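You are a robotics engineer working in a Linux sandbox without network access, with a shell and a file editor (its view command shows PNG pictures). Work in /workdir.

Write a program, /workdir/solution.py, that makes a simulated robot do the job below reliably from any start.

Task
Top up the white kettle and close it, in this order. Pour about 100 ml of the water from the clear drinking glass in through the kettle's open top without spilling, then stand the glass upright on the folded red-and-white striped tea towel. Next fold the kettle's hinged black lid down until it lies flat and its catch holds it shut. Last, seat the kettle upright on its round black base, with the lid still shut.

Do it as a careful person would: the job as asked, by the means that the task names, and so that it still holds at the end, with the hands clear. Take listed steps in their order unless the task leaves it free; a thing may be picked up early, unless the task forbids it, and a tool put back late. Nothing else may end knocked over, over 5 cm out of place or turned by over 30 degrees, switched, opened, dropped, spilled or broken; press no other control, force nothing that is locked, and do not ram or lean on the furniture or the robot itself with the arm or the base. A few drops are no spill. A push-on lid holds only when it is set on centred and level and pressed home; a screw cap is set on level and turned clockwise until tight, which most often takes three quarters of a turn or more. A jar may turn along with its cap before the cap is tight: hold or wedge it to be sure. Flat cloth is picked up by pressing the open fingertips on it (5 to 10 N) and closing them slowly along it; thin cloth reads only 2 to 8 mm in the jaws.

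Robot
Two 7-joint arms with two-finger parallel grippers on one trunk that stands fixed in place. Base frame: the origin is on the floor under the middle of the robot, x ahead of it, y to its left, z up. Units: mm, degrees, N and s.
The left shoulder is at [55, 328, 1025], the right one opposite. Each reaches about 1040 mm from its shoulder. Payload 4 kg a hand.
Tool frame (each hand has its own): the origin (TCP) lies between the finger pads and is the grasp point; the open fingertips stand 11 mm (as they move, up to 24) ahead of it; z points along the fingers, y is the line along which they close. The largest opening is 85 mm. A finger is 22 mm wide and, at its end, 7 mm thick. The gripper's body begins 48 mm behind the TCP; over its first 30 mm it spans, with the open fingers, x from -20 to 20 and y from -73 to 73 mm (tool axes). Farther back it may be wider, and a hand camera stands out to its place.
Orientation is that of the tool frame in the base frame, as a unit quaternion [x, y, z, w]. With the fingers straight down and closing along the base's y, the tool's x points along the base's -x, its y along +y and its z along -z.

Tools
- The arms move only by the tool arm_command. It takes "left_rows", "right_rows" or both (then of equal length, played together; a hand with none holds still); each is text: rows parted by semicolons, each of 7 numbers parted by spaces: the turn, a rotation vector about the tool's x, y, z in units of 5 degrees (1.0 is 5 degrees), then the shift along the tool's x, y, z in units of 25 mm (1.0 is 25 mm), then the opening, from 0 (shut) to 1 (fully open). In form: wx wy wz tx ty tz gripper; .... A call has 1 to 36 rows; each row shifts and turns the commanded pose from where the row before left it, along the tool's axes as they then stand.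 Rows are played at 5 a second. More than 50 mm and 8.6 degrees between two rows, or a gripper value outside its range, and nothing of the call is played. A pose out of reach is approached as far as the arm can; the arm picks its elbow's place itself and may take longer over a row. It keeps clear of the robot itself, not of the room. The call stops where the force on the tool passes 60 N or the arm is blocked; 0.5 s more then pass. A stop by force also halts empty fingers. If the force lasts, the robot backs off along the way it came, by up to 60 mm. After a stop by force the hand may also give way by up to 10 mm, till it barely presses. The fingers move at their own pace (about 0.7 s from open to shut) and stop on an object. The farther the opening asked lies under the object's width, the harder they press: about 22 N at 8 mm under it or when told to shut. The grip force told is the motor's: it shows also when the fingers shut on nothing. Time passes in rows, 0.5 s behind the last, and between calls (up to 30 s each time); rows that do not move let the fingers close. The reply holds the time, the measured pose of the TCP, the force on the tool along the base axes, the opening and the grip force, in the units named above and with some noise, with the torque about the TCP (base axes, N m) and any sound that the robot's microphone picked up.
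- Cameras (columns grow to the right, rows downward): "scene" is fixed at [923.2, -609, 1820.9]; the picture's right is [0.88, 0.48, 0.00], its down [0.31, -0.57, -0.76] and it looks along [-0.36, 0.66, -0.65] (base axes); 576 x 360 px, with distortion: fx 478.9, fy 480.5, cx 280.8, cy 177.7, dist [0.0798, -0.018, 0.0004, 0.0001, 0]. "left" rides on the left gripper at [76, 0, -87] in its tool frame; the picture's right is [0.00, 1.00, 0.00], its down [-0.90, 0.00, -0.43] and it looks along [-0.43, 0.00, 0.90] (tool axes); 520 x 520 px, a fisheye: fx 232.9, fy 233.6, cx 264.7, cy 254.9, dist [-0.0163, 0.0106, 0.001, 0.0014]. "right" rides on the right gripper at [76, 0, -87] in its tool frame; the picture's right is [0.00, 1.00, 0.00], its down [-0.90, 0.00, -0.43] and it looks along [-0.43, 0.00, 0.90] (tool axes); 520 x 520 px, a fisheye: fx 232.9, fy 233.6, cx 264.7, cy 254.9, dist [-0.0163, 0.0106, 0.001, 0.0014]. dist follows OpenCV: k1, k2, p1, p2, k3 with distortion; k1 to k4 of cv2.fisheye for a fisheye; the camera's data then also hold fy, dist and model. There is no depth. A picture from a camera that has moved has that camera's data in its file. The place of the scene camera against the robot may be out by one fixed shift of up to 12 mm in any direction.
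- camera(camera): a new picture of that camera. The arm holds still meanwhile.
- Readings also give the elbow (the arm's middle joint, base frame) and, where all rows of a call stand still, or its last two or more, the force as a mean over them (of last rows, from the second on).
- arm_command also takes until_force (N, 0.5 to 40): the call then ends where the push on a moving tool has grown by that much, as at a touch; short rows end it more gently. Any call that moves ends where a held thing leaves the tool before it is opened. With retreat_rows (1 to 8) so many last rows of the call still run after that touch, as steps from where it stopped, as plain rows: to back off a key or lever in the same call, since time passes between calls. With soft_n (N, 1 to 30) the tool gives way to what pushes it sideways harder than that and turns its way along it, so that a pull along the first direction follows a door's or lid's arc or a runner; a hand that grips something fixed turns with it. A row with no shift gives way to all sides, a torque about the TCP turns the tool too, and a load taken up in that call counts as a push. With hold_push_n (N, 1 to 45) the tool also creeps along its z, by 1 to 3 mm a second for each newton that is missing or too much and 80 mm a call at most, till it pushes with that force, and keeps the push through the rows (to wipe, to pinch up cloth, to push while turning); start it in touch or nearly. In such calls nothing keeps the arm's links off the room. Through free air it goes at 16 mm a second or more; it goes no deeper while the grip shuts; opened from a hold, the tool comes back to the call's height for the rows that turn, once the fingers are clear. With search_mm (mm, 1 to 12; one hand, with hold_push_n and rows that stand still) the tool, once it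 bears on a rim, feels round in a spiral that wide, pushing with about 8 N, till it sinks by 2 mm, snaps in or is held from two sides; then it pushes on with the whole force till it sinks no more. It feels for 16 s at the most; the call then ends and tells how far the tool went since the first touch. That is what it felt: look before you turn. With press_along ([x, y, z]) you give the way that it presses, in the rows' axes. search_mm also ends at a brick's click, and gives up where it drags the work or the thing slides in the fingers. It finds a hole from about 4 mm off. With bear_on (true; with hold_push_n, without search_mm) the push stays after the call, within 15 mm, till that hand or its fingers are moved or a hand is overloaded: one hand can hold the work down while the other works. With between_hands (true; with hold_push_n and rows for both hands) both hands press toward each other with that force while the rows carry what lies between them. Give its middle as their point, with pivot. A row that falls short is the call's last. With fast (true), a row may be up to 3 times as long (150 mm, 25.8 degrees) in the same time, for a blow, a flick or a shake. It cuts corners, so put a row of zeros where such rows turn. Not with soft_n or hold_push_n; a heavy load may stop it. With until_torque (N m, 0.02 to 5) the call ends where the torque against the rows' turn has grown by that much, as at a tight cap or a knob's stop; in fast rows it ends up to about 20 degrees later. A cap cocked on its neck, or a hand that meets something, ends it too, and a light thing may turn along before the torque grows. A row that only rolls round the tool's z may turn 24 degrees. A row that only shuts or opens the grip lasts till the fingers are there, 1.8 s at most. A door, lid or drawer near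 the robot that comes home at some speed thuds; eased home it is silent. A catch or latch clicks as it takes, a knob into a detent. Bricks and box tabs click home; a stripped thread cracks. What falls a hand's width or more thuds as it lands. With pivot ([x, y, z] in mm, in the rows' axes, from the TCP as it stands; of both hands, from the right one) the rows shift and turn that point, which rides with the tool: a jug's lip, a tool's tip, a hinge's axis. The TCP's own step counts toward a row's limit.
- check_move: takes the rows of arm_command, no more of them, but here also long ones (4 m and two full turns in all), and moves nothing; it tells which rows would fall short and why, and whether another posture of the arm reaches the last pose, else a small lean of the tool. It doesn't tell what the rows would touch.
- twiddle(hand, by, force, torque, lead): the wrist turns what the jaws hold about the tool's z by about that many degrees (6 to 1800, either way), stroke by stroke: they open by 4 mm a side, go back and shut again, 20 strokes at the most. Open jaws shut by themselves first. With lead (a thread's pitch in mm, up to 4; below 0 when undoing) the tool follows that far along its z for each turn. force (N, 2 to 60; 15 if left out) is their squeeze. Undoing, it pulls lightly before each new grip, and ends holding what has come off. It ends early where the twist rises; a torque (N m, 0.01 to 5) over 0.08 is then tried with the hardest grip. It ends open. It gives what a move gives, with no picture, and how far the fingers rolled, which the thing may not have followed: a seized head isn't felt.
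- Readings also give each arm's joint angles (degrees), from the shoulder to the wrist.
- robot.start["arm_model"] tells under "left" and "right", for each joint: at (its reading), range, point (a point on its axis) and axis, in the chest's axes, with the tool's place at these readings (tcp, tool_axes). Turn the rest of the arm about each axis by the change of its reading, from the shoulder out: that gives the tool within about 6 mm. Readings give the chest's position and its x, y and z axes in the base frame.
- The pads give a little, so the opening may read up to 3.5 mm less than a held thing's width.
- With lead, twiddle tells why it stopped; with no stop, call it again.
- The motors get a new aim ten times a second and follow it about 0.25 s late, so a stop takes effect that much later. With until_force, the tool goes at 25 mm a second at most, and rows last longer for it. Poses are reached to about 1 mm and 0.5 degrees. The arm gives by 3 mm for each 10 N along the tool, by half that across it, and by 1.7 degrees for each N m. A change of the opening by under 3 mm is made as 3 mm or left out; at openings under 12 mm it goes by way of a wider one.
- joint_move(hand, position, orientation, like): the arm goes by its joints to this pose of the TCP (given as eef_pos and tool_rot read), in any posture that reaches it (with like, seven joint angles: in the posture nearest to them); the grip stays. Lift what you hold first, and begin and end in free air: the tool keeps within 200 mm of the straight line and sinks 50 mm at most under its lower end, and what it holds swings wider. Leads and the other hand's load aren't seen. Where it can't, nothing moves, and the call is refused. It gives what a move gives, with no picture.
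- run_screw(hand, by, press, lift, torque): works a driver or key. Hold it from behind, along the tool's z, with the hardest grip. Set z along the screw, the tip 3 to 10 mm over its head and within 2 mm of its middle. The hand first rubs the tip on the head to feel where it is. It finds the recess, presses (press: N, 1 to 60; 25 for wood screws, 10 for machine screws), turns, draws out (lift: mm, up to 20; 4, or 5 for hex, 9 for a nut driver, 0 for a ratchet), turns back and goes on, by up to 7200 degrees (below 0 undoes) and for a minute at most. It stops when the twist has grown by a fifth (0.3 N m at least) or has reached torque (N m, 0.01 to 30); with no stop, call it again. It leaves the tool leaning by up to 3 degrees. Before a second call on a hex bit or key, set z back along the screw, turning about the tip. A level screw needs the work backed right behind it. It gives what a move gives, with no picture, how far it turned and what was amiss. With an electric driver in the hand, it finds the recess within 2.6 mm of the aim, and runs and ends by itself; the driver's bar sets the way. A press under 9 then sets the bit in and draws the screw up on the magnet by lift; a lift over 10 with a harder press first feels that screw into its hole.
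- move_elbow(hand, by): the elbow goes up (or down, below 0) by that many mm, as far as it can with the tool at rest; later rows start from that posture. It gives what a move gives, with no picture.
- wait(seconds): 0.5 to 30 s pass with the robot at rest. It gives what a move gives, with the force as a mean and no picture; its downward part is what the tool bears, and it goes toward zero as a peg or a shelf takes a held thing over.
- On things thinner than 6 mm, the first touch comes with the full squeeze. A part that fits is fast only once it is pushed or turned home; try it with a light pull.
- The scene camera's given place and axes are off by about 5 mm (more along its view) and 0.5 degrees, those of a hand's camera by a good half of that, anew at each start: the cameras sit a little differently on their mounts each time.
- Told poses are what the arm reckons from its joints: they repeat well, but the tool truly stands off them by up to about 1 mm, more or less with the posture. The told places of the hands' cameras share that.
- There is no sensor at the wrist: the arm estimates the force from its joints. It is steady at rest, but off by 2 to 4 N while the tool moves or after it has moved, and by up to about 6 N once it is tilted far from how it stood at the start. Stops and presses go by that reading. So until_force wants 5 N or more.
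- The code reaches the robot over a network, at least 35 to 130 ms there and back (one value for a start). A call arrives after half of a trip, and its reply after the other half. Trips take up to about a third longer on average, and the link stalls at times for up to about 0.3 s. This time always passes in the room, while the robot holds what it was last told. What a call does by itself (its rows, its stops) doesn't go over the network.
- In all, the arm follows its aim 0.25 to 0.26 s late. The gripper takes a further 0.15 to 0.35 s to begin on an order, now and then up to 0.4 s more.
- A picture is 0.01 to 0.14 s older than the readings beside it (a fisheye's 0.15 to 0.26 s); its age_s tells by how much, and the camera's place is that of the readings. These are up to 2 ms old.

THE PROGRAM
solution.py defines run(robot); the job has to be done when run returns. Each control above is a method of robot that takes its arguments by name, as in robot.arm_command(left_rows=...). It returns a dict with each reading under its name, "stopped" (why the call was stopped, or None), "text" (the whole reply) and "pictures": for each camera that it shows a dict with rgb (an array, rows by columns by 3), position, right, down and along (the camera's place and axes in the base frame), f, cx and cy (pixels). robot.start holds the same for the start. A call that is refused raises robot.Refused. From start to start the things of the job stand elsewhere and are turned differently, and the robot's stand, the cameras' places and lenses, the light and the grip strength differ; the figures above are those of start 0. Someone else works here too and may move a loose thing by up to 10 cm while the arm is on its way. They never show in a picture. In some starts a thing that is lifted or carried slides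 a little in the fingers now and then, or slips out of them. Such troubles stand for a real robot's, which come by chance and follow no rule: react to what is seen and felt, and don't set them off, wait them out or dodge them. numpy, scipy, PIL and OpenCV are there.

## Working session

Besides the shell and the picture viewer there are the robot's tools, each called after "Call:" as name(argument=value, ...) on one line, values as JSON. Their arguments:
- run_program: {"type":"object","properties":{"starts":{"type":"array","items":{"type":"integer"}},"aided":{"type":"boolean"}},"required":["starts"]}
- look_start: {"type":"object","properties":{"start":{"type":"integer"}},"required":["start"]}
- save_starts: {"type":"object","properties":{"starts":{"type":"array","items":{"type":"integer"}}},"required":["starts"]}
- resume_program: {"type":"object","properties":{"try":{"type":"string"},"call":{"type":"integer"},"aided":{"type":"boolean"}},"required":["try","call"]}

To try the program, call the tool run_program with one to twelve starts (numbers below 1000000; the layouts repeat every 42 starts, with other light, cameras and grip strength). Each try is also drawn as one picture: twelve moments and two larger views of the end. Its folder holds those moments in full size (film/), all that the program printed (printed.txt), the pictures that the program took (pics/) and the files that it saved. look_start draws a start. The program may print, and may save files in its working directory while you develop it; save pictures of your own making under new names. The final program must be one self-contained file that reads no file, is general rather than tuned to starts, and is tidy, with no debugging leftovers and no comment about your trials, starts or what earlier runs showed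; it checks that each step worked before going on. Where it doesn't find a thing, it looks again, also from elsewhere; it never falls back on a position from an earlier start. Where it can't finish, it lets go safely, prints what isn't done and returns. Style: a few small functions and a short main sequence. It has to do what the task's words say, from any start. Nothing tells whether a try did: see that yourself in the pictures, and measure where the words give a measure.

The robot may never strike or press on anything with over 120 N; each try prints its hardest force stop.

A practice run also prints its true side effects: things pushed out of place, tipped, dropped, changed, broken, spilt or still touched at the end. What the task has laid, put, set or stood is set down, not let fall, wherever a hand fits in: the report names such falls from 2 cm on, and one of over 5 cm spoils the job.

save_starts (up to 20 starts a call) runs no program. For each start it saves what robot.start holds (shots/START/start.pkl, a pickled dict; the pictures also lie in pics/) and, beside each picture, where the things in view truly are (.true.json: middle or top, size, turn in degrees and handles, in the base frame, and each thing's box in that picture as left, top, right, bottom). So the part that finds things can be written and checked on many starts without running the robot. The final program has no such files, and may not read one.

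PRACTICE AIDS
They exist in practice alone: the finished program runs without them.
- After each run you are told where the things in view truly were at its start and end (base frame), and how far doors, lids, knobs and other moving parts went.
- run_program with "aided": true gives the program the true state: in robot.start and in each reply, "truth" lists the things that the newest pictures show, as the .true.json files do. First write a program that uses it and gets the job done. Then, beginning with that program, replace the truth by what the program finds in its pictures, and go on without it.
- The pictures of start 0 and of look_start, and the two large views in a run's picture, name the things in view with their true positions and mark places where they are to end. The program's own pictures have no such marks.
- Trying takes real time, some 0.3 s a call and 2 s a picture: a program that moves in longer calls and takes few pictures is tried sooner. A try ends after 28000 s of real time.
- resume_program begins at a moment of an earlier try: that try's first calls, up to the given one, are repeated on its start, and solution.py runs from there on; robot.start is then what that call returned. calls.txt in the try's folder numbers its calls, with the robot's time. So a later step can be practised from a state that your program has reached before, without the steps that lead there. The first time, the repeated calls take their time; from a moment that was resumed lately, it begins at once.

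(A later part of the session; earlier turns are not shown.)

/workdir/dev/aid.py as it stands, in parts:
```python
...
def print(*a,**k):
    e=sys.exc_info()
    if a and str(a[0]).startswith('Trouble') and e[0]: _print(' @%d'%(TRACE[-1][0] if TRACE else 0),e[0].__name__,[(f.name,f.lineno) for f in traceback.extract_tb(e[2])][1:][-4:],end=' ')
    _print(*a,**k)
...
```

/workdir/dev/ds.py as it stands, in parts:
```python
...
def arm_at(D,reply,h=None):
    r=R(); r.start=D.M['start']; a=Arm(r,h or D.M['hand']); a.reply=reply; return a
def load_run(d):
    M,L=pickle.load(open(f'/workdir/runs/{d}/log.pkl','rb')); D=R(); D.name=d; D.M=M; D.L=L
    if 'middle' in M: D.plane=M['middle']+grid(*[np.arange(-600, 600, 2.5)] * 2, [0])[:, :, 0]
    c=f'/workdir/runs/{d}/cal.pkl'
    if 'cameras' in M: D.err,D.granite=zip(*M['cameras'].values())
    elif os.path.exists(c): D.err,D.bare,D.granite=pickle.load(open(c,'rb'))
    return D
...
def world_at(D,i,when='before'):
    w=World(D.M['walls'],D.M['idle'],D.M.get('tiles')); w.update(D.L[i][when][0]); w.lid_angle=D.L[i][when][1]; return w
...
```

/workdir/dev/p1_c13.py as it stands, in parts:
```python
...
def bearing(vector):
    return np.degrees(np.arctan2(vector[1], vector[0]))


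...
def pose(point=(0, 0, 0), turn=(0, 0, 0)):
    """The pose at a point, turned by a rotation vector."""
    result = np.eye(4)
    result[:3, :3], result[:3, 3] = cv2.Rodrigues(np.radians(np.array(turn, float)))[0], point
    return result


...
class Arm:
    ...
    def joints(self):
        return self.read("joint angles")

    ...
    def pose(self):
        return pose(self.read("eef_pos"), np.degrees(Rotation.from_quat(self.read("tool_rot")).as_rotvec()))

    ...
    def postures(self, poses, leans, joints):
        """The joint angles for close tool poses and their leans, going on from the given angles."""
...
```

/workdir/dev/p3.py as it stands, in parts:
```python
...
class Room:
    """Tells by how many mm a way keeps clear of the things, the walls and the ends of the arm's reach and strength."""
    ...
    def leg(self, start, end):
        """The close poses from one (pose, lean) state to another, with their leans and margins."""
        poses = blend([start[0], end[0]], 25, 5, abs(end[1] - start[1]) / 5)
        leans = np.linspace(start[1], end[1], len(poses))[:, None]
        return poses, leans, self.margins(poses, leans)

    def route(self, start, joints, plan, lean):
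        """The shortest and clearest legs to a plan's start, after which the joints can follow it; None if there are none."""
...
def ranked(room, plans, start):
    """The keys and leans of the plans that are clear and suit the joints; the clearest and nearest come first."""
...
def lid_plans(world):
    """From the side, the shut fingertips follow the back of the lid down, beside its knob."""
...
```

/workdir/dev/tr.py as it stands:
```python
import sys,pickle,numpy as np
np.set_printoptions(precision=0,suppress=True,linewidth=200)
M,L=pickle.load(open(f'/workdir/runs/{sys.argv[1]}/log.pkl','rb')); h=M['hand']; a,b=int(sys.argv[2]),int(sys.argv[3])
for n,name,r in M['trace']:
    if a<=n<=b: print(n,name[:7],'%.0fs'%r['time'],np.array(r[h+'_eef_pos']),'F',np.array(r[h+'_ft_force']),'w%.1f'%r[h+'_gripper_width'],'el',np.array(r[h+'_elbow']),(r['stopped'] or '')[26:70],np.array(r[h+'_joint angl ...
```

Call:
run_program(starts=[21039,21021,21018,21023,21040,21038,21001,21027,21011,21037,21024,16827])

```text
start 21039: the program ran to its end; ended at 414 s after 286 calls; force stops 0; side effects: none; picture: runs/081_start21039/film.png
truly, at the start (base frame, mm): drinking glass middle [535.0, -100.0, 956.0], turned 31.0 degrees; kettle middle [760.0, 28.0, 1008.0], turned -4.0 degrees; folded tea towel middle [695.0, 361.0, 918.0], turned 104.0 degrees; kettle lid middle [782.0, 27.0, 1166.0], turned to 81.8 degrees (shut 0.0, open 82.0); kettle base top [928.0, 339.0, 927.0], turned -180.0 degrees
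truly, at the end (base frame, mm): drinking glass middle [694.0, 360.0, 973.0], turned 41.0 degrees; kettle middle [928.0, 306.0, 1024.0], turned -93.0 degrees; folded tea towel middle [695.0, 361.0, 918.0], turned 104.0 degrees; kettle lid middle [930.0, 334.0, 1125.0], turned to -0.0 degrees (shut 0.0, open 82.0); kettle switch middle [831.0, 287.0, 948.0], turned to 0.0 degrees (shut 0.0, open 14.0); kettle base middle [928.0, 339.0, 921.0], turned -90.0 degrees; kettle base cord middle [1052.0, 198.0, 942.0]; top kitchen unit drawer middle [725.0, 199.0, 787.0], slid to 0.0 (shut 0.0, open 475.0); kettle base plug middle [1088.0, 140.0, 1080.0], turned -90.0 degrees; empty condensed milk tin middle [1030.0, 30.0, 951.0], turned -180.0 degrees; washing-up liquid cap middle [1008.0, -69.0, 1091.0], turned -90.0 degrees; bottle of washing-up liquid middle [1008.0, -69.0, 1002.0], turned -90.0 degrees; second kitchen unit drawer middle [725.0, 199.0, 642.0], slid to 0.0 (shut 0.0, open 475.0)
truly, parts that move: kettle lid turns from 0 (shut) to 82 (open) degrees: 81.8 at the start, -0 to 82 on the way, -0 at the end; kettle switch turns from 0 (shut) to 14 (open) degrees: 0 at the start, 0 to 0 on the way, 0 at the end; top kitchen unit drawer slides from 0 (shut) to 475 (open) mm: 0 at the start, 0 to 0 on the way, 0 at the end; second kitchen unit drawer slides from 0 (shut) to 475 (open) mm: 0 at the start, 0 to 0 on the way, 0 at the end; tap spout turns from 0 (shut) to 60 (open) degrees: 0 at the start, 0 to 0 on the way, 0 at the end
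l w2About 99 ml were poured.
 [195 click]All done.
 cpu50

start 21021: the program ran to its end; ended at 410 s after 291 calls; force stops 0; side effects: none; picture: runs/081_start21021/film.png
truly, at the start (base frame, mm): drinking glass middle [684.0, -66.0, 956.0], turned -125.0 degrees; kettle middle [804.0, 105.0, 1008.0], turned 177.0 degrees; folded tea towel middle [694.0, 406.0, 918.0], turned -80.0 degrees; kettle lid middle [782.0, 106.0, 1166.0], turned to 81.8 degrees (shut 0.0, open 82.0); kettle base top [963.0, 348.0, 927.0], turned 179.0 degrees; kettle switch middle [785.0, 203.0, 932.0], turned to 0.0 degrees (shut 0.0, open 14.0); top kitchen unit drawer middle [775.0, 249.0, 787.0], slid to 0.0 (shut 0.0, open 475.0)
truly, at the end (base frame, mm): drinking glass middle [692.0, 405.0, 973.0], turned -89.0 degrees; kettle middle [794.0, 118.0, 1008.0], turned 145.0 degrees; folded tea towel middle [694.0, 406.0, 918.0], turned -80.0 degrees; kettle lid middle [776.0, 130.0, 1166.0], turned to 81.9 degrees (shut 0.0, open 82.0); kettle base top [963.0, 348.0, 927.0], turned 179.0 degrees
truly, parts that move: kettle lid turns from 0 (shut) to 82 (open) degrees: 81.8 at the start, 81.8 to 82 on the way, 81.9 at the end; kettle switch turns from 0 (shut) to 14 (open) degrees: 0 at the start, 0 to 0 on the way, 0 at the end; top kitchen unit drawer slides from 0 (shut) to 475 (open) mm: 0 at the start, 0 to 0 on the way, 0 at the end; second kitchen unit drawer slides from 0 (shut) to 475 (open) mm: 0 at the start, 0 to 0 on the way, 0 at the end
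l w2 MOVED10 ke 18About 100 ml were poured.
 @272 NoWay [('shut_lid', 1497), ('approach', 1340)] Trouble: there is no clear way to the kettle.
 @280 NoWay [('shut_lid', 1497), ('approach', 1340)] Trouble: there is no clear way to the kettle.
 @286 NoWay [('shut_lid', 1497), ('approach', 1340)] Trouble: there is no clear way to the kettle.
Not done: shutting the lid, seating the kettle on its base.
 cpu49

start 21018: the program ran to its end; ended at 323 s after 220 calls; force stops 0; side effects: none; picture: runs/081_start21018/film.png
truly, at the start (base frame, mm): drinking glass middle [518.0, -46.0, 956.0], turned 11.0 degrees; kettle middle [768.0, -11.0, 1008.0], turned -140.0 degrees; folded tea towel middle [693.0, 315.0, 918.0], turned -62.0 degrees; kettle lid middle [752.0, -26.0, 1166.0], turned to 81.8 degrees (shut 0.0, open 82.0); kettle base top [928.0, 339.0, 927.0], turned -180.0 degrees
truly, at the end (base frame, mm): drinking glass middle [690.0, 317.0, 973.0], turned 6.0 degrees; kettle middle [926.0, 308.0, 1024.0], turned -96.0 degrees; folded tea towel middle [693.0, 315.0, 918.0], turned -62.0 degrees; kettle lid middle [929.0, 336.0, 1125.0], turned to -0.0 degrees (shut 0.0, open 82.0); kettle base top [928.0, 339.0, 927.0], turned 180.0 degrees; kettle switch middle [827.0, 294.0, 948.0], turned to 0.0 degrees (shut 0.0, open 14.0); kettle base middle [928.0, 339.0, 921.0], turned -90.0 degrees; top kitchen unit drawer middle [725.0, 199.0, 787.0], slid to 0.0 (shut 0.0, open 475.0); kettle base cord middle [1052.0, 198.0, 942.0]; kettle base plug middle [1088.0, 140.0, 1080.0], turned -90.0 degrees; empty condensed milk tin middle [1030.0, 30.0, 951.0], turned -180.0 degrees; washing-up liquid cap middle [1008.0, -69.0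, 1091.0], turned -90.0 degrees; bottle of washing-up liquid middle [1008.0, -69.0, 1002.0], turned -90.0 degrees; second kitchen unit drawer middle [725.0, 199.0, 642.0], slid to 0.0 (shut 0.0, open 475.0)
truly, parts that move: kettle lid turns from 0 (shut) to 82 (open) degrees: 81.8 at the start, -0 to 81.8 on the way, -0 at the end; kettle switch turns from 0 (shut) to 14 (open) degrees: 0 at the start, 0 to 0 on the way, 0 at the end; top kitchen unit drawer slides from 0 (shut) to 475 (open) mm: 0 at the start, 0 to 0 on the way, 0 at the end; second kitchen unit drawer slides from 0 (shut) to 475 (open) mm: 0 at the start, 0 to 0 on the way, 0 at the end; tap spout turns from 0 (shut) to 60 (open) degrees: 0 at the start, 0 to 0 on the way, 0 at the end
l w2About 98 ml were poured.
 [139 click]All done.
 cpu36

start 21023: the program ran to its end; ended at 313 s after 233 calls; force stops 0; side effects: none; picture: runs/081_start21023/film.png
truly, at the start (base frame, mm): drinking glass middle [521.0, 12.0, 956.0], turned 36.0 degrees; kettle middle [738.0, 5.0, 1008.0], turned -177.0 degrees; folded tea towel middle [702.0, 329.0, 918.0], turned 0.0 degrees; kettle lid middle [716.0, 3.0, 1166.0], turned to 81.8 degrees (shut 0.0, open 82.0); kettle base top [913.0, 256.0, 927.0], turned -89.0 degrees
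truly, at the end (base frame, mm): drinking glass middle [702.0, 329.0, 973.0], turned 92.0 degrees; kettle middle [905.0, 228.0, 1024.0], turned -107.0 degrees; folded tea towel middle [702.0, 329.0, 918.0], turned 0.0 degrees; kettle lid middle [914.0, 255.0, 1125.0], turned to -0.0 degrees (shut 0.0, open 82.0); kettle switch middle [805.0, 234.0, 948.0], turned to 0.0 degrees (shut 0.0, open 14.0); kettle base middle [913.0, 256.0, 921.0], turned 1.0 degrees; kettle base cord middle [1016.0, 245.0, 953.0]; top kitchen unit drawer middle [725.0, 199.0, 787.0], slid to 0.0 (shut 0.0, open 475.0); kettle base plug middle [1088.0, 140.0, 1080.0], turned -90.0 degrees; empty condensed milk tin middle [1030.0, 30.0, 951.0], turned -180.0 degrees; washing-up liquid cap middle [1008.0, -69.0, 1091.0], turned -90.0 degrees; bottle of washing-up liquid middle [1008.0, -69.0, 1002.0], turned -90.0 degrees; second kitchen unit drawer middle [725.0, 199.0, 642.0], slid to 0.0 (shut 0.0, open 475.0)
truly, parts that move: kettle lid turns from 0 (shut) to 82 (open) degrees: 81.8 at the start, -0 to 81.9 on the way, -0 at the end; kettle switch turns from 0 (shut) to 14 (open) degrees: 0 at the start, 0 to 0 on the way, 0 at the end; top kitchen unit drawer slides from 0 (shut) to 475 (open) mm: 0 at the start, 0 to 0 on the way, 0 at the end; second kitchen unit drawer slides from 0 (shut) to 475 (open) mm: 0 at the start, 0 to 0 on the way, 0 at the end; tap spout turns from 0 (shut) to 60 (open) degrees: 0 at the start, 0 to 0 on the way, 0 at the end
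l w2About 95 ml were poured.
 [156 click]All done.
 cpu35

start 21040: the program ran to its end; ended at 358 s after 261 calls; force stops 0; side effects: none; picture: runs/081_start21040/film.png
truly, at the start (base frame, mm): drinking glass middle [653.0, 95.0, 956.0], turned -63.0 degrees; kettle middle [863.0, 25.0, 1008.0], turned -86.0 degrees; folded tea towel middle [581.0, 317.0, 918.0], turned -84.0 degrees; kettle lid middle [865.0, 3.0, 1166.0], turned to 81.8 degrees (shut 0.0, open 82.0); kettle base top [804.0, 339.0, 927.0], turned 174.0 degrees
truly, at the end (base frame, mm): drinking glass middle [581.0, 315.0, 973.0], turned -49.0 degrees; kettle middle [803.0, 313.0, 1024.0], turned -92.0 degrees; folded tea towel middle [581.0, 317.0, 918.0], turned -84.0 degrees; kettle lid middle [804.0, 341.0, 1125.0], turned to -0.0 degrees (shut 0.0, open 82.0); kettle base top [804.0, 339.0, 927.0], turned 174.0 degrees; kettle switch middle [705.0, 292.0, 948.0], turned to 0.0 degrees (shut 0.0, open 14.0); kettle base middle [804.0, 339.0, 921.0], turned -96.0 degrees; top kitchen unit drawer middle [725.0, 199.0, 787.0], slid to 0.0 (shut 0.0, open 475.0); kettle base cord middle [990.0, 207.0, 951.0]; kettle base plug middle [1088.0, 140.0, 1080.0], turned -90.0 degrees; second kitchen unit drawer middle [725.0, 199.0, 642.0], slid to 0.0 (shut 0.0, open 475.0)
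truly, parts that move: kettle lid turns from 0 (shut) to 82 (open) degrees: 81.8 at the start, -0 to 81.9 on the way, -0 at the end; kettle switch turns from 0 (shut) to 14 (open) degrees: 0 at the start, 0 to 0 on the way, 0 at the end; top kitchen unit drawer slides from 0 (shut) to 475 (open) mm: 0 at the start, 0 to 0 on the way, 0 at the end; second kitchen unit drawer slides from 0 (shut) to 475 (open) mm: 0 at the start, 0 to 0 on the way, 0 at the end; tap spout turns from 0 (shut) to 60 (open) degrees: 0 at the start, 0 to 0 on the way, 0 at the end
l w2About 97 ml were poured.
 [162 click]All done.
 cpu36

start 21038: the program ran to its end; ended at 572 s after 404 calls; force stops 0; side effects: none; picture: runs/081_start21038/film.png
truly, at the start (base frame, mm): drinking glass middle [902.0, -114.0, 956.0], turned -77.0 degrees; kettle middle [856.0, 117.0, 1008.0], turned -2.0 degrees; folded tea towel middle [598.0, 216.0, 918.0], turned -31.0 degrees; kettle lid middle [878.0, 117.0, 1166.0], turned to 81.8 degrees (shut 0.0, open 82.0); kettle base top [818.0, 327.0, 927.0], turned -177.0 degrees
truly, at the end (base frame, mm): drinking glass middle [594.0, 212.0, 973.0], turned -46.0 degrees; kettle middle [825.0, 293.0, 1024.0], turned -84.0 degrees; folded tea towel middle [598.0, 216.0, 918.0], turned -31.0 degrees; kettle lid middle [823.0, 321.0, 1125.0], turned to -0.0 degrees (shut 0.0, open 82.0); kettle base top [818.0, 327.0, 927.0], turned -177.0 degrees; kettle switch middle [732.0, 259.0, 948.0], turned to 0.0 degrees (shut 0.0, open 14.0); kettle base middle [818.0, 327.0, 921.0], turned -87.0 degrees; top kitchen unit drawer middle [725.0, 199.0, 787.0], slid to 0.0 (shut 0.0, open 475.0); kettle base cord middle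 [1001.0, 206.0, 948.0]; kettle base plug middle [1088.0, 140.0, 1080.0], turned -90.0 degrees; second kitchen unit drawer middle [725.0, 199.0, 642.0], slid to 0.0 (shut 0.0, open 475.0); empty condensed milk tin middle [1030.0, 30.0, 951.0], turned -180.0 degrees
truly, parts that move: kettle lid turns from 0 (shut) to 82 (open) degrees: 81.8 at the start, -0 to 81.9 on the way, -0 at the end; kettle switch turns from 0 (shut) to 14 (open) degrees: 0 at the start, 0 to 0 on the way, 0 at the end; top kitchen unit drawer slides from 0 (shut) to 475 (open) mm: 0 at the start, 0 to 0 on the way, 0 at the end; tap spout turns from 0 (shut) to 60 (open) degrees: 0 at the start, 0 to 0 on the way, 0 at the end; tap lever turns from 0 (shut) to 40 (open) degrees: -0 at the start, -0 to -0 on the way, -0 at the end; second kitchen unit drawer slides from 0 (shut) to 475 (open) mm: 0 at the start, 0 to 0 on the way, 0 at the end
l w2About 100 ml were poured.
 UNSEEN32 gl [314 click]All done.
 cpu69

start 21001: the program ran to its end; ended at 814 s after 528 calls; force stops 0; side effects: none; picture: runs/081_start21001/film.png
truly, at the start (base frame, mm): drinking glass middle [608.0, 65.0, 956.0], turned 143.0 degrees; kettle middle [881.0, -23.0, 1008.0], turned 89.0 degrees; folded tea towel middle [604.0, 340.0, 918.0], turned 143.0 degrees; kettle lid middle [880.0, -1.0, 1166.0], turned to 81.8 degrees (shut 0.0, open 82.0); kettle base top [953.0, 324.0, 927.0], turned -107.0 degrees
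truly, at the end (base frame, mm): drinking glass middle [605.0, 343.0, 973.0], turned 176.0 degrees; kettle middle [938.0, 354.0, 1024.0], turned 120.0 degrees; folded tea towel middle [604.0, 340.0, 918.0], turned 144.0 degrees; kettle lid middle [951.0, 330.0, 1125.0], turned to -0.0 degrees (shut 0.0, open 82.0); kettle base middle [953.0, 324.0, 921.0], turned -17.0 degrees; kettle base cord middle [1048.0, 277.0, 962.0]; kettle base plug middle [1088.0, 140.0, 1080.0], turned -90.0 degrees; top kitchen unit drawer middle [725.0, 199.0, 787.0], slid to 0.0 (shut 0.0, open 475.0); empty condensed milk tin middle [1030.0, 30.0, 951.0], turned 180.0 degrees; washing-up liquid cap middle [1008.0, -69.0, 1091.0], turned -90.0 degrees; bottle of washing-up liquid middle [1008.0, -69.0, 1002.0], turned -90.0 degrees
truly, parts that move: kettle lid turns from 0 (shut) to 82 (open) degrees: 81.8 at the start, -0 to 82 on the way, -0 at the end; top kitchen unit drawer slides from 0 (shut) to 475 (open) mm: 0 at the start, 0 to 0 on the way, 0 at the end; tap spout turns from 0 (shut) to 60 (open) degrees: 0 at the start, 0 to 0 on the way, 0 at the end; tap lever turns from 0 (shut) to 40 (open) degrees: -0 at the start, -0 to -0 on the way, -0 at the end; second kitchen unit drawer slides from 0 (shut) to 475 (open) mm: 0 at the start, 0 to 0 on the way, 0 at the end; kettle switch turns from 0 (shut) to 14 (open) degrees: 0 at the start, 0 to 0 on the way, 0 at the end
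l w2About 102 ml were poured.
 LID0 [433 click]All done.
 cpu92

start 21027: the program ran to its end; ended at 430 s after 297 calls; force stops 0; side effects: none; picture: runs/081_start21027/film.png
truly, at the start (base frame, mm): drinking glass middle [913.0, -94.0, 956.0], turned 20.0 degrees; kettle middle [844.0, 81.0, 1008.0], turned -177.0 degrees; folded tea towel middle [570.0, 314.0, 918.0], turned -165.0 degrees; kettle lid middle [822.0, 80.0, 1166.0], turned to 81.8 degrees (shut 0.0, open 82.0); kettle base top [953.0, 324.0, 927.0], turned -107.0 degrees
truly, at the end (base frame, mm): drinking glass middle [568.0, 310.0, 973.0], turned 57.0 degrees; kettle middle [933.0, 349.0, 1024.0], turned 130.0 degrees; folded tea towel middle [570.0, 314.0, 918.0], turned -165.0 degrees; kettle lid middle [950.0, 328.0, 1125.0], turned to -0.0 degrees (shut 0.0, open 82.0); kettle base middle [953.0, 324.0, 921.0], turned -17.0 degrees; kettle base cord middle [1048.0, 277.0, 962.0]; kettle base plug middle [1088.0, 140.0, 1080.0], turned -90.0 degrees; top kitchen unit drawer middle [725.0, 199.0, 787.0], slid to 0.0 (shut 0.0, open 475.0); empty condensed milk tin middle [1030.0, 30.0, 951.0], turned -180.0 degrees; washing-up liquid cap middle [1008.0, -69.0, 1091.0], turned -90.0 degrees; bottle of washing-up liquid middle [1008.0, -69.0, 1002.0], turned -90.0 degrees; second kitchen unit drawer middle [725.0, 199.0, 642.0], slid to 0.0 (shut 0.0, open 475.0)
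truly, parts that move: kettle lid turns from 0 (shut) to 82 (open) degrees: 81.8 at the start, -0 to 81.9 on the way, -0 at the end; kettle switch turns from 0 (shut) to 14 (open) degrees: 0 at the start, 0 to 0 on the way, 0 at the end; top kitchen unit drawer slides from 0 (shut) to 475 (open) mm: 0 at the start, 0 to 0 on the way, 0 at the end; second kitchen unit drawer slides from 0 (shut) to 475 (open) mm: 0 at the start, 0 to 0 on the way, 0 at the end; tap spout turns from 0 (shut) to 60 (open) degrees: 0 at the start, 0 to 0 on the way, 0 at the end; tap lever turns from 0 (shut) to 40 (open) degrees: -0 at the start, -0 to -0 on the way, -0 at the end
l w2About 103 ml were poured.
 [210 click]All done.
 cpu75

start 21011: the program ran to its end; ended at 285 s after 213 calls; force stops 0; side effects: none; picture: runs/081_start21011/film.png
truly, at the start (base frame, mm): drinking glass middle [670.0, -66.0, 956.0], turned 63.0 degrees; kettle middle [840.0, 53.0, 1008.0], turned 97.0 degrees; folded tea towel middle [556.0, 152.0, 918.0], turned 6.0 degrees; kettle lid middle [837.0, 75.0, 1166.0], turned to 81.8 degrees (shut 0.0, open 82.0); kettle base top [880.0, 346.0, 927.0], turned 89.0 degrees
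truly, at the end (base frame, mm): drinking glass middle [553.0, 151.0, 973.0], turned 72.0 degrees; kettle middle [856.0, 361.0, 1024.0], turned 150.0 degrees; folded tea towel middle [556.0, 152.0, 918.0], turned 6.0 degrees; kettle lid middle [880.0, 347.0, 1125.0], turned to -0.0 degrees (shut 0.0, open 82.0); kettle base top [880.0, 346.0, 927.0], turned 89.0 degrees; kettle base cord middle [957.0, 176.0, 968.0]; kettle base middle [880.0, 346.0, 921.0], turned 179.0 degrees; top kitchen unit drawer middle [725.0, 199.0, 787.0], slid to 0.0 (shut 0.0, open 475.0); kettle base plug middle [1088.0, 140.0, 1080.0], turned -90.0 degrees; empty condensed milk tin middle [1030.0, 30.0, 951.0], turned -180.0 degrees; washing-up liquid cap middle [1008.0, -69.0, 1091.0], turned -90.0 degrees; bottle of washing-up liquid middle [1008.0, -69.0, 1002.0], turned -90.0 degrees; second kitchen unit drawer middle [725.0, 199.0, 642.0], slid to 0.0 (shut 0.0, open 475.0)
truly, parts that move: kettle lid turns from 0 (shut) to 82 (open) degrees: 81.8 at the start, -0 to 81.9 on the way, -0 at the end; kettle switch turns from 0 (shut) to 14 (open) degrees: 0 at the start, 0 to 0 on the way, 0 at the end; top kitchen unit drawer slides from 0 (shut) to 475 (open) mm: 0 at the start, 0 to 0 on the way, 0 at the end; second kitchen unit drawer slides from 0 (shut) to 475 (open) mm: 0 at the start, 0 to 0 on the way, 0 at the end; tap spout turns from 0 (shut) to 60 (open) degrees: 0 at the start, 0 to 0 on the way, 0 at the end
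l w2About 100 ml were poured.
 [139 click]All done.
 cpu43

start 21037: the program ran to its end; ended at 373 s after 254 calls; force stops 0; side effects: none; picture: runs/081_start21037/film.png
truly, at the start (base frame, mm): drinking glass middle [524.0, -38.0, 956.0], turned 149.0 degrees; kettle middle [804.0, -37.0, 1008.0], turned -173.0 degrees; folded tea towel middle [627.0, 389.0, 918.0], turned 137.0 degrees; kettle lid middle [782.0, -40.0, 1166.0], turned to 81.8 degrees (shut 0.0, open 82.0); kettle base top [903.0, 405.0, 927.0], turned -168.0 degrees
truly, at the end (base frame, mm): drinking glass middle [626.0, 388.0, 973.0], turned -106.0 degrees; kettle middle [894.0, 376.0, 1024.0], turned -106.0 degrees; folded tea towel middle [627.0, 389.0, 918.0], turned 137.0 degrees; kettle lid middle [902.0, 402.0, 1125.0], turned to -0.0 degrees (shut 0.0, open 82.0); kettle base top [903.0, 405.0, 927.0], turned -168.0 degrees; kettle switch middle [794.0, 379.0, 948.0], turned to 0.0 degrees (shut 0.0, open 14.0); kettle base middle [903.0, 405.0, 921.0], turned -78.0 degrees; kettle base cord middle [1043.0, 277.0, 945.0]; top kitchen unit drawer middle [725.0, 249.0, 787.0], slid to 0.0 (shut 0.0, open 475.0); kettle base plug middle [1088.0, 190.0, 1080.0], turned -90.0 degrees; empty condensed milk tin middle [1030.0, 80.0, 951.0], turned -180.0 degrees; washing-up liquid cap middle [1008.0, -19.0, 1091.0], turned -90.0 degrees; bottle of washing-up liquid middle [1008.0, -19.0, 1002.0], turned -90.0 degrees; second kitchen unit drawer middle [725.0, 249.0, 642.0], slid to 0.0 (shut 0.0, open 475.0)
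truly, parts that move: kettle lid turns from 0 (shut) to 82 (open) degrees: 81.8 at the start, -0 to 82 on the way, -0 at the end; kettle switch turns from 0 (shut) to 14 (open) degrees: 0 at the start, 0 to 0 on the way, 0 at the end; top kitchen unit drawer slides from 0 (shut) to 475 (open) mm: 0 at the start, 0 to 0 on the way, 0 at the end; second kitchen unit drawer slides from 0 (shut) to 475 (open) mm: 0 at the start, 0 to 0 on the way, 0 at the end; tap spout turns from 0 (shut) to 60 (open) degrees: 0 at the start, 0 to 0 on the way, 0 at the end; tap lever turns from 0 (shut) to 40 (open) degrees: -0 at the start, -0 to -0 on the way, -0 at the end
l w2About 99 ml were poured.
 [175 click]All done.
 cpu46

start 21024: the program ran to its end; ended at 468 s after 314 calls; force stops 0; side effects: none; picture: runs/081_start21024/film.png
truly, at the start (base frame, mm): drinking glass middle [661.0, 49.0, 956.0], turned 30.0 degrees; kettle middle [893.0, 59.0, 1008.0], turned -102.0 degrees; folded tea towel middle [654.0, 354.0, 918.0], turned 117.0 degrees; kettle lid middle [889.0, 38.0, 1166.0], turned to 81.8 degrees (shut 0.0, open 82.0); kettle base top [943.0, 360.0, 927.0], turned 62.0 degrees
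truly, at the end (base frame, mm): drinking glass middle [653.0, 350.0, 973.0], turned 47.0 degrees; kettle middle [939.0, 331.0, 1024.0], turned -92.0 degrees; folded tea towel middle [654.0, 354.0, 918.0], turned 117.0 degrees; kettle lid middle [941.0, 359.0, 1125.0], turned to -0.0 degrees (shut 0.0, open 82.0); kettle switch middle [842.0, 311.0, 948.0], turned to 0.0 degrees (shut 0.0, open 14.0); kettle base middle [943.0, 360.0, 921.0], turned 152.0 degrees; kettle base cord middle [999.0, 209.0, 978.0]; top kitchen unit drawer middle [775.0, 199.0, 787.0], slid to 0.0 (shut 0.0, open 475.0); kettle base plug middle [1138.0, 140.0, 1080.0], turned -90.0 degrees; empty condensed milk tin middle [1080.0, 30.0, 951.0], turned -180.0 degrees
truly, parts that move: kettle lid turns from 0 (shut) to 82 (open) degrees: 81.8 at the start, -0 to 81.9 on the way, -0 at the end; kettle switch turns from 0 (shut) to 14 (open) degrees: 0 at the start, 0 to 0 on the way, 0 at the end; top kitchen unit drawer slides from 0 (shut) to 475 (open) mm: 0 at the start, 0 to 0 on the way, 0 at the end; second kitchen unit drawer slides from 0 (shut) to 475 (open) mm: 0 at the start, 0 to 0 on the way, 0 at the end
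l w2About 95 ml were poured.
 [226 click]All done.
 cpu98

start 16827: the program ran to its end; ended at 488 s after 351 calls; force stops 0; side effects: none; picture: runs/081_start16827/film.png
truly, at the start (base frame, mm): drinking glass middle [913.0, -94.0, 956.0], turned 20.0 degrees; kettle middle [844.0, 81.0, 1008.0], turned -177.0 degrees; folded tea towel middle [570.0, 314.0, 918.0], turned -165.0 degrees; kettle lid middle [822.0, 80.0, 1166.0], turned to 81.8 degrees (shut 0.0, open 82.0); kettle base top [953.0, 324.0, 927.0], turned -107.0 degrees
truly, at the end (base frame, mm): drinking glass middle [572.0, 310.0, 973.0], turned 58.0 degrees; kettle middle [926.0, 351.0, 1024.0], turned 132.0 degrees; folded tea towel middle [570.0, 314.0, 918.0], turned -165.0 degrees; kettle lid middle [944.0, 330.0, 1125.0], turned to -0.0 degrees (shut 0.0, open 82.0); kettle base middle [948.0, 326.0, 921.0], turned -20.0 degrees; kettle base cord middle [1047.0, 277.0, 962.0]; kettle base plug middle [1088.0, 140.0, 1080.0], turned -90.0 degrees; top kitchen unit drawer middle [725.0, 199.0, 787.0], slid to 0.0 (shut 0.0, open 475.0); empty condensed milk tin middle [1030.0, 30.0, 951.0], turned -180.0 degrees; washing-up liquid cap middle [1008.0, -69.0, 1091.0], turned -90.0 degrees; bottle of washing-up liquid middle [1008.0, -69.0, 1002.0], turned -90.0 degrees; second kitchen unit drawer middle [725.0, 199.0, 642.0], slid to 0.0 (shut 0.0, open 475.0)
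truly, parts that move: kettle lid turns from 0 (shut) to 82 (open) degrees: 81.8 at the start, -0 to 82 on the way, -0 at the end; kettle switch turns from 0 (shut) to 14 (open) degrees: 0 at the start, 0 to 0 on the way, 0 at the end; top kitchen unit drawer slides from 0 (shut) to 475 (open) mm: 0 at the start, 0 to 0 on the way, 0 at the end; second kitchen unit drawer slides from 0 (shut) to 475 (open) mm: 0 at the start, 0 to 0 on the way, 0 at the end; tap spout turns from 0 (shut) to 60 (open) degrees: 0 at the start, 0 to 0 on the way, 0 at the end; tap lever turns from 0 (shut) to 40 (open) degrees: -0 at the start, -0 to -0 on the way, -0 at the end
l w2About 99 ml were poured.
 UNSEEN42 to UNSEEN46 to [215 click]All done.
 cpu71
```

```bash
cd /workdir/dev; cat aid.py; cat > j12.py <<'E'
from ds import *
D=load_run(sys.argv[1])
for i,l in enumerate(D.L):
    if l['cam']!='scene' and 'after' in l and i>=int(sys.argv[2]):
        w=l['after'][0]; a=arm_at(D,l['last'])
        print(i,l.get('n'),[x for x in l['where'] if x not in('observe','run','attempt')][-3:], 'k',w['kettle'][:3,3],round(bearing(w['kettle'][:3,0])),'lid',l['after'][1],'tcp',a.pose[:3,3],a.joints.round())
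E
python j12.py 081_start21021 0
```

```text
# ---- dev harness: logging, and comparing perception with the truth
import pickle,sys,traceback,time
np.set_printoptions(precision=1,suppress=True,linewidth=200)
LOG=[]; TRACE=[]; TRUTH={}; META={}; FRESH=set()
class Proxy:
    def __init__(s,robot): s._r=robot; s.start=robot.start; s.Refused=robot.Refused; s.n=0; s.last=robot.start; s.note(robot.start)
    def note(s,r):
        for t in r.get('truth',[]): TRUTH.setdefault(t['name'],{}).update(t); FRESH.add(t['name'])
    def __getattr__(s,name):
        def call(**k):
            try: r=getattr(s._r,name)(**k); s.n+=1
            except s.Refused as e: print(' REFUSED',str(e)[:200],np.array(k.get('like',0)),end=''); raise
            if name=='camera':
                if k['camera']!='scene': FRESH.clear()
                s.note(r); st=[f.name for f in traceback.extract_stack()]
                LOG.append(dict(where=[x for x in st if x in globals() and x not in('run','look','_real','_observe')],n=s.n,cam=k['camera'],pic=r['pictures'][k['camera']],truth=r.get('truth'),all=copy.deepcopy(TRUTH),last={a:b for a,b in s.last.items() if a not in('pictures','truth')}))
            elif name!='check_move':
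                s.last=r; TRACE.append((s.n,name,{a:b for a,b in r.items() if a not in('pictures','truth')}))
                if 'heard' in r['text']: print(' [%d'%s.n,[l for l in r['text'].split('\n') if 'heard' in l][0][7:40]+']',end='')
            return r
        return call
LIMIT={'kettle':5,'glass':5,'base':6,'towel':22,'bottle':20,'tin':20}
def compare(world,names):
    W=true_poses(TRUTH)
    for n in names:
        if n in W and n in world:
            e,a=np.hypot(*(world[n]-W[n])[:2,3]),apart(world[n],W[n])[1]
            if e>LIMIT[n] or (n=='kettle' and a>4): print(' ERR%d %s %.0f'%(len(LOG)-2,n[:2],e)+('/%.0f'%a if n=='kettle' else ''),end='')
_observe=observe
def observe(arm,world,target=None):
    before=world.but(); load=arm.load; shown=_observe(arm,world,target)
    for l in LOG[-2:]: l.update(name=target,load=load,before=(dict(before),before.lid_angle),after=(dict(world),world.lid_angle),grip=arm.load)
    if target and not shown: print(' UNSEEN%d'%(len(LOG)-2),target[:2],end='')
    moved_=[n for n in before if n!=arm.holding and apart(before[n],world[n])[0]>15]
    for n in moved_: print(' MOVED%d %s %.0f'%(len(LOG)-2,n[:2],apart(before[n],world[n])[0]),end='')
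    if before.lid_angle!=world.lid_angle: print(' LID%.0f'%world.lid_angle,end='')
    if TRUTH: compare(world,{target,*moved_,arm.holding if not arm.hooks or world['kettle'][2,3]<960 else None})
    return shown
_survey=survey
def survey(robot):
    arm,world=_survey(robot); META.update(hand=arm.hand,walls=world.walls,cameras=arm.cameras,idle=world.own_body,world=dict(world),tiles=world.tiles,middle=worktop_middle(Picture(robot.start["pictures"]["scene"])))
    n,d=world.walls; print('%s w%d'%(arm.hand[0],len(d)),end='')
    if len(d)==2:
        for nm,ex in(('bottle',(551,98)),('tin',(452,76))):
            if nm not in world or np.abs(d-n@world[nm][:3,3]-ex).max()>20: print(' ODD',nm,nm in world and d-n@world[nm][:3,3],end='')
    compare(world,['kettle','glass','base','towel']); return arm,world
_print=print
def print(*a,**k):
    e=sys.exc_info()
    if a and str(a[0]).startswith('Trouble') and e[0]: _print(' @%d'%(TRACE[-1][0] if TRACE else 0),e[0].__name__,[(f.name,f.lineno) for f in traceback.extract_tb(e[2])][1:][-4:],end=' ')
    _print(*a,**k)
_real=run
def run(robot):
    t=time.process_time()
    try: _real(Proxy(robot))
    except Exception as e: print(' FAILED',repr(e)[:130],[(f.name,f.lineno) for f in traceback.extract_tb(sys.exc_info()[2])][2:][-4:],end='')
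    if 'kettle base' in TRUTH:
        W=true_poses(TRUTH); print(' END',(W['kettle']-W['base'])[:2,3],'z',TRUTH['kettle']['centre'][2]-1025,'tilt',TRUTH['kettle']['tilt'],end='')
    print(' cpu%.0f'%(time.process_time()-t))
    META['trace']=TRACE; META['start']={k:v for k,v in robot.start.items()}
    pickle.dump((META,LOG),open('log.pkl','wb'))
6 32 ['take_glass', 'arrange_kettle', 'approach'] k [834.9 101.  910. ] 177 lid 82.0 tcp [ 587.5  174.7 1089.8] [  65.   56.  115.  124. -108.   93.   94.]
8 54 ['take_glass', 'arrange_kettle', 'approach'] k [834.9 100.5 910. ] 176 lid 82.0 tcp [ 698.7  159.4 1039.9] [ -8.  46.   3.  67. 116. -78. -70.]
10 79 ['pour', 'take_glass', 'arrange_kettle'] k [818.3 107.5 910. ] -117 lid 82.0 tcp [ 715.5   13.9 1040.6] [ 30.  30.   1.  97. -49. -11.  43.]
12 87 ['take_glass', 'inspect', 'approach'] k [818.3 107.5 910. ] -117 lid 82.0 tcp [ 536.9  -40.1 1060.1] [  54.   20.   -2.  106. -102.  -37.   75.]
14 94 ['pour', 'take_glass', 'approach'] k [818.3 107.5 910. ] -117 lid 82.0 tcp [598.8 -52.7 957.3] [ 55.  44.   2. 114. -50. -58.  17.]
16 101 ['pour', 'take_glass'] k [818.3 107.5 910. ] -117 lid 82.0 tcp [677.3 -67.  996.3] [ 50.  43.   4. 101. -51. -46.  26.]
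18 113 ['pour', 'approach'] k [817.2 108.6 910. ] -116 lid 82.0 tcp [ 644.8  243.6 1195.7] [-12.   9.  -1. 112.  77. -40. -60.]
20 118 ['pour', 'approach'] k [816.3 107.9 910. ] -116 lid 82.0 tcp [ 746.2  208.9 1186.6] [ -9.  25.  -0.  90.  88. -47. -69.]
36 164 ['stand_glass', 'approach'] k [816.3 107.9 910. ] -116 lid 82.0 tcp [ 617.   360.8 1054.2] [ 23.  24.   2. 128. -62. -58.  25.]
38 172 ['stand_glass'] k [816.3 107.9 910. ] -116 lid 82.0 tcp [620.5 364.5 985.3] [ 22.  35.   2. 130. -54. -65.  12.]
40 185 ['best_side', 'arrange_kettle', 'approach'] k [817.2 107.5 910. ] -116 lid 82.0 tcp [ 649.7   75.1 1090.3] [ 64.  30.  71. 109.  76. -49. -80.]
42 198 ['best_side', 'arrange_kettle', 'approach'] k [817. 107. 910.] -116 lid 82.0 tcp [ 710.7  -17.6 1040.2] [ 80.  68.  89.  75. -42.  39. -30.]
44 223 ['shut_lid', 'best_side', 'arrange_kettle'] k [817.4  97.  910. ] -173 lid 82.0 tcp [ 652.7  115.3 1039.9] [  58.   54.   92.  113. -116.   84.  101.]
46 236 ['best_side', 'arrange_kettle', 'approach'] k [817.8  97.5 910. ] -171 lid 82.0 tcp [ 698.1   82.  1234.9] [ 70.  39.  82.  62. -30.  58. -13.]
48 240 ['best_side', 'arrange_kettle', 'approach'] k [818.3  97.6 910. ] -171 lid 82.0 tcp [ 698.7   80.6 1135.2] [ 74.  44.  82.  77. -36.  44. -11.]
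50 260 ['shut_lid', 'best_side', 'arrange_kettle'] k [820.2  96.8 910. ] 145 lid 82.0 tcp [ 721.8  170.2 1135.2] [ 43.  37.  75.  83. -84.  70.  77.]
52 273 ['shut_lid', 'approach'] k [820.3  97.9 910. ] 146 lid 82.0 tcp [ 563.9  171.4 1319.1] [ -84.    9. -114.   84.   23.   47.  -18.]
54 278 ['let_go'] k [820.3  97.9 910. ] 146 lid 82.0 tcp [ 508.5  186.5 1389.5] [ -90.   15. -132.   74.   32.   64.  -23.]
56 284 ['let_go'] k [820.3  97.9 910. ] 146 lid 82.0 tcp [ 453.1  202.  1459.4] [ -92.   15. -142.   61.   35.   80.  -21.]
58 290 ['let_go'] k [820.3  97.9 910. ] 146 lid 82.0 tcp [ 397.3  218.4 1529.9] [ -91.   11. -145.   40.   35.   97.  -15.]
```

View /workdir/runs/081_start21021/film.png

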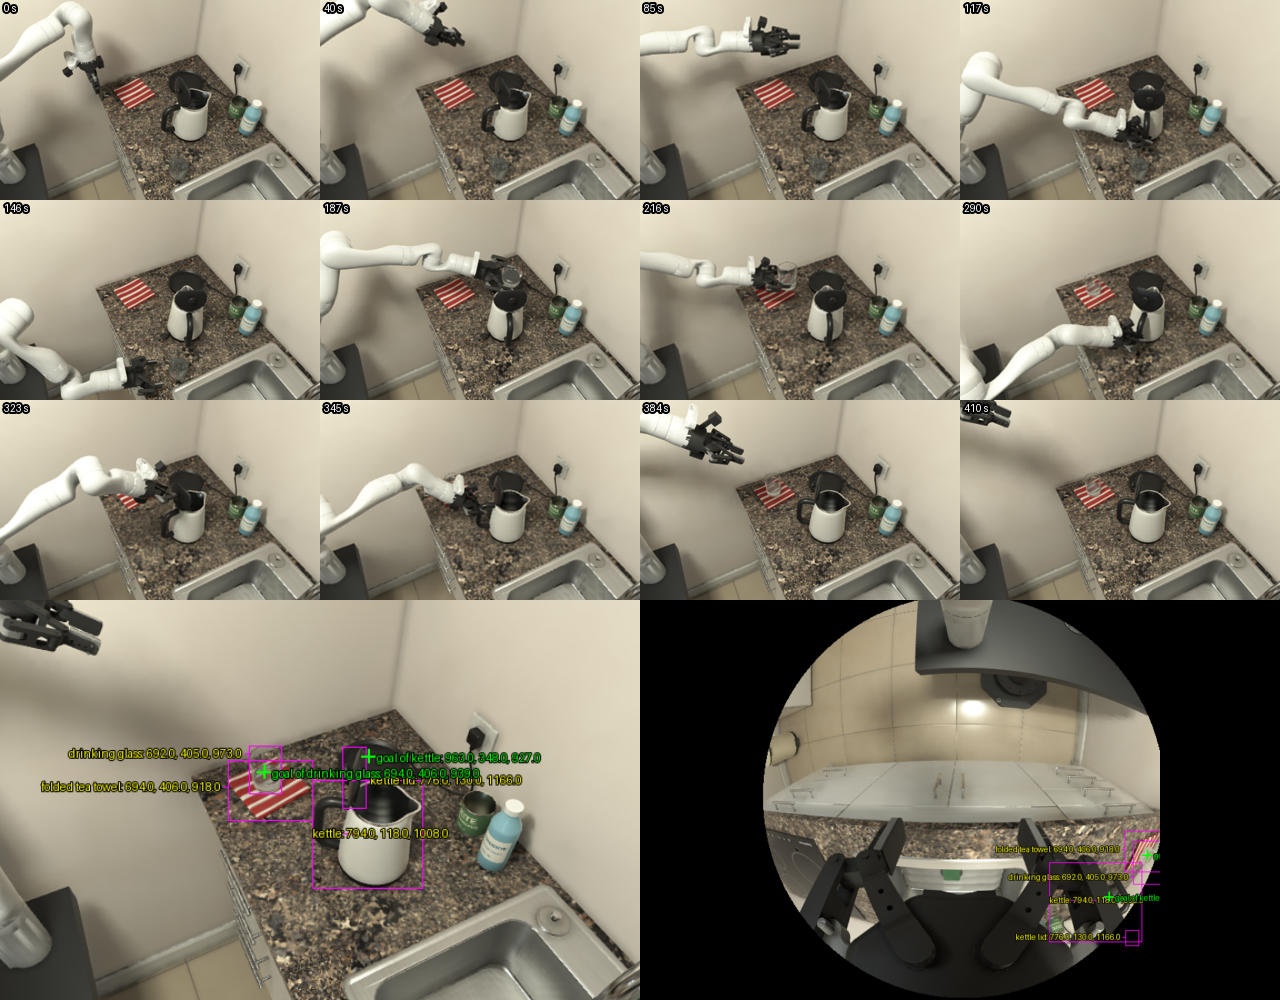

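```bash
cd /workdir/dev; python tr.py 081_start21021 258 292 j | cut -c1-190; cat > j13.py <<'E'
from ds import *
D=load_run('081_start21021')
print(np.array(D.M['start']['arm_model']['left']['range']))
for i in (50,52,54,58):
    l=D.L[i]; w=world_at(D,i,'after'); a=arm_at(D,l['last']); a.opening=0
    plans=lid_plans(w); room=Room(a,w,('kettle',),None,a.width)
    R_=list(itertools.islice(ranked(room,plans,a.pose),12)); print(i,a.joints,'lean',a.lean,R_)
    room=Room(a,w,(),None,a.width)
    print(' start margin',room.leg((a.pose,a.lean),(a.pose,a.lean))[2].min(), a.postures(a.pose[None],a.lean,a.joints))
    for k,lean in R_[:12]:
        print('  ',k,lean,room.route((a.pose,a.lean),a.joints,plans[k],lean) is not None,end='')
    print()
E
python j13.py
```

```text
258 arm_com 352s [ 722.  170. 1136.] F [-2.  0.  1.] w38.4 el [ 256.  159. 1356.]  [ 43.  37.  75.  82. -84.  70.  77.]
259 wait 353s [ 722.  170. 1135.] F [-2.  0.  1.] w38.4 el [ 256.  158. 1356.]  [ 43.  37.  75.  83. -84.  70.  77.]
262 arm_com 355s [ 722.  170. 1136.] F [-0.  0.  0.] w0.0 el [ 257.  160. 1356.]  [ 43.  37.  74.  82. -84.  70.  77.]
263 joint_m 357s [ 696.  170. 1166.] F [-3. -1. -0.] w0.0 el [ 194.  218. 1408.]  [ 43.  24.  58.  86. -67.  54.  69.]
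264 joint_m 358s [ 669.  170. 1197.] F [-1. -3.  0.] w0.0 el [ 148.  252. 1429.]  [ 45.  16.  53.  88. -54.  46.  57.]
265 joint_m 360s [ 643.  170. 1228.] F [-3. -1.  2.] w0.0 el [ 109.  287. 1441.]  [ 48.   8.  47.  89. -37.  40.  41.]
266 joint_m 361s [ 629.  171. 1243.] F [-2. -0.  0.] w0.0 el [  92.  308. 1444.]  [ 44.   5.  39.  89. -27.  39.  31.]
267 joint_m 364s [ 617.  171. 1258.] F [-3. -2. -0.] w0.0 el [  79.  331. 1445.]  [ 13.   2.   2.  88. -15.  37.  19.]
268 joint_m 368s [ 603.  172. 1273.] F [-3. -1.  0.] w0.0 el [  73.  364. 1444.]  [-54.   6. -72.  86.   2.  38.   4.]
269 joint_m 370s [ 590.  171. 1288.] F [-3. -2.  1.] w0.0 el [  44.  306. 1445.]  [-79.  -3. -87.  86. -15.  41.  16.]
270 joint_m 372s [ 577.  172. 1304.] F [-3. -2.  0.] w0.0 el [  56.  382. 1443.]  [ -80.    8. -105.   85.   16.   43.  -11.]
271 joint_m 374s [ 564.  172. 1319.] F [-2.  0.  0.] w0.0 el [  51.  393. 1441.]  [ -85.    9. -114.   84.   23.   47.  -18.]
272 wait 375s [ 564.  171. 1319.] F [-2. -0. -0.] w0.0 el [  52.  392. 1441.]  [ -84.    9. -114.   84.   23.   47.  -18.]
275 arm_com 380s [ 564.  172. 1319.] F [-2. -0. -0.] w38.1 el [  52.  393. 1441.]  [ -85.    9. -114.   84.   23.   47.  -18.]
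276 arm_com 382s [ 509.  186. 1389.] F [-4. -0. -1.] w38.1 el [  44.  433. 1433.]  [ -90.   15. -132.   74.   32.   64.  -23.]
277 wait 384s [ 508.  186. 1390.] F [-3. -1.  0.] w38.1 el [  44.  433. 1433.]  [ -90.   15. -132.   74.   32.   64.  -23.]
280 arm_com 386s [ 508.  186. 1390.] F [-3. -1.  0.] w0.0 el [  44.  433. 1433.]  [ -90.   15. -132.   74.   32.   64.  -23.]
281 arm_com 392s [ 508.  186. 1390.] F [-3. -1.  0.] w38.1 el [  44.  433. 1433.]  [ -90.   15. -132.   74.   32.   64.  -23.]
282 arm_com 394s [ 453.  202. 1459.] F [-2. -0. -0.] w38.1 el [  39.  436. 1432.]  [ -92.   15. -142.   61.   35.   80.  -21.]
283 wait 396s [ 453.  202. 1459.] F [-1.  0.  0.] w38.1 el [  39.  435. 1432.]  [ -92.   15. -142.   61.   35.   80.  -21.]
286 arm_com 398s [ 453.  202. 1459.] F [-1.  0.  0.] w0.0 el [  39.  435. 1432.]  [ -92.   15. -142.   61.   35.   80.  -21.]
287 arm_com 405s [ 453.  202. 1459.] F [-1.  0.  0.] w38.1 el [  39.  435. 1432.]  [ -92.   15. -142.   61.   35.   80.  -21.]
288 arm_com 408s [ 397.  219. 1530.] F [-3. -1.  0.] w38.1 el [  42.  404. 1439.]  [ -91.   11. -145.   40.   35.   97.  -15.]
289 wait 410s [ 397.  218. 1530.] F [-3. -1.  0.] w38.1 el [  42.  404. 1439.]  [ -91.   11. -145.   40.   35.   97.  -15.]
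[[-175.  175.]
 [-126.  126.]
 [-175.  175.]
 [   2.  145.]
 [-175.  175.]
 [-117.  117.]
 [-175.  175.]]
50 [ 43.4  37.3  74.6  82.6 -84.1  69.6  76.7] lean 50 [((-1, 160, 35), np.int64(-20)), ((-1, 160, 35), np.int64(0)), ((-1, 135, 35), np.int64(0)), ((-1, 135, 25), np.int64(0)), ((-1, 135, 35), np.int64(20)), ((-1, 135, 25), np.int64(20)), ((-1, 160, 25), np.int64(60)), ((-1, 160, 25), np.int64(-20)), ((-1, 160, 50), np.int64(0)), ((-1, 160, 50), np.int64(20)), ((1, 160, 35), np.int64(0)), ((1, 160, 35), np.int64(20))]
 start margin 28.04623063274665 [[ 43.4  40.8  77.6  81.3 -87.7  72.2  76.5]]
   (-1, 160, 35) -20 True   (-1, 160, 35) 0 True   (-1, 135, 35) 0 True   (-1, 135, 25) 0 True   (-1, 135, 35) 20 True   (-1, 135, 25) 20 True   (-1, 160, 25) 60 True   (-1, 160, 25) -20 True   (-1, 160, 50) 0 True   (-1, 160, 50) 20 True   (1, 160, 35) 0 True   (1, 160, 35) 20 True
52 [ -84.5    9.2 -114.4   83.6   23.4   47.   -18.2] lean -10 [((-1, 160, 35), np.int64(-20)), ((-1, 160, 35), np.int64(0)), ((-1, 135, 35), np.int64(0)), ((-1, 135, 25), np.int64(0)), ((-1, 135, 35), np.int64(20)), ((-1, 135, 25), np.int64(20)), ((-1, 160, 25), np.int64(60)), ((-1, 160, 25), np.int64(-20)), ((1, 160, 35), np.int64(0)), ((1, 160, 35), np.int64(20)), ((-1, 160, 50), np.int64(0)), ((-1, 160, 50), np.int64(20))]
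 start margin 82.98020560914654 [[-107.4    7.3 -136.5   85.    19.7   47.   -17.8]]
   (-1, 160, 35) -20 False   (-1, 160, 35) 0 False   (-1, 135, 35) 0 False   (-1, 135, 25) 0 False   (-1, 135, 35) 20 False   (-1, 135, 25) 20 False   (-1, 160, 25) 60 False   (-1, 160, 25) -20 False   (1, 160, 35) 0 False   (1, 160, 35) 20 False   (-1, 160, 50) 0 False   (-1, 160, 50) 20 False
54 [ -89.8   14.8 -132.    74.3   32.5   64.   -22.9] lean -20 [((-1, 160, 35), np.int64(-20)), ((-1, 160, 35), np.int64(0)), ((-1, 135, 35), np.int64(0)), ((-1, 135, 25), np.int64(0)), ((-1, 135, 35), np.int64(20)), ((-1, 135, 25), np.int64(20)), ((-1, 160, 25), np.int64(60)), ((-1, 160, 25), np.int64(-20)), ((1, 160, 35), np.int64(0)), ((1, 160, 35), np.int64(20)), ((-1, 160, 50), np.int64(0)), ((-1, 160, 50), np.int64(20))]
 start margin 42.71290313975959 [[-105.7   13.  -145.7   75.4   27.9   63.8  -22.3]]
   (-1, 160, 35) -20 False   (-1, 160, 35) 0 False   (-1, 135, 35) 0 False   (-1, 135, 25) 0 False   (-1, 135, 35) 20 False   (-1, 135, 25) 20 False   (-1, 160, 25) 60 False   (-1, 160, 25) -20 False   (1, 160, 35) 0 False   (1, 160, 35) 20 False   (-1, 160, 50) 0 False   (-1, 160, 50) 20 False
58 [ -90.9   10.6 -145.    39.6   35.4   96.9  -14.9] lean -20 [((-1, 160, 35), np.int64(-20)), ((-1, 160, 35), np.int64(0)), ((-1, 135, 35), np.int64(0)), ((-1, 135, 25), np.int64(0)), ((-1, 135, 35), np.int64(20)), ((-1, 135, 25), np.int64(20)), ((-1, 160, 25), np.int64(60)), ((-1, 160, 25), np.int64(-20)), ((1, 160, 35), np.int64(0)), ((1, 160, 35), np.int64(20)), ((-1, 160, 50), np.int64(0)), ((-1, 160, 50), np.int64(20))]
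 start margin 36.06099149270116 [[-113.7    9.4 -162.    39.9   28.7   97.   -14.5]]
   (-1, 160, 35) -20 False   (-1, 160, 35) 0 False   (-1, 135, 35) 0 False   (-1, 135, 25) 0 False   (-1, 135, 35) 20 False   (-1, 135, 25) 20 False   (-1, 160, 25) 60 False   (-1, 160, 25) -20 False   (1, 160, 35) 0 False   (1, 160, 35) 20 False   (-1, 160, 50) 0 False   (-1, 160, 50) 20 False
```

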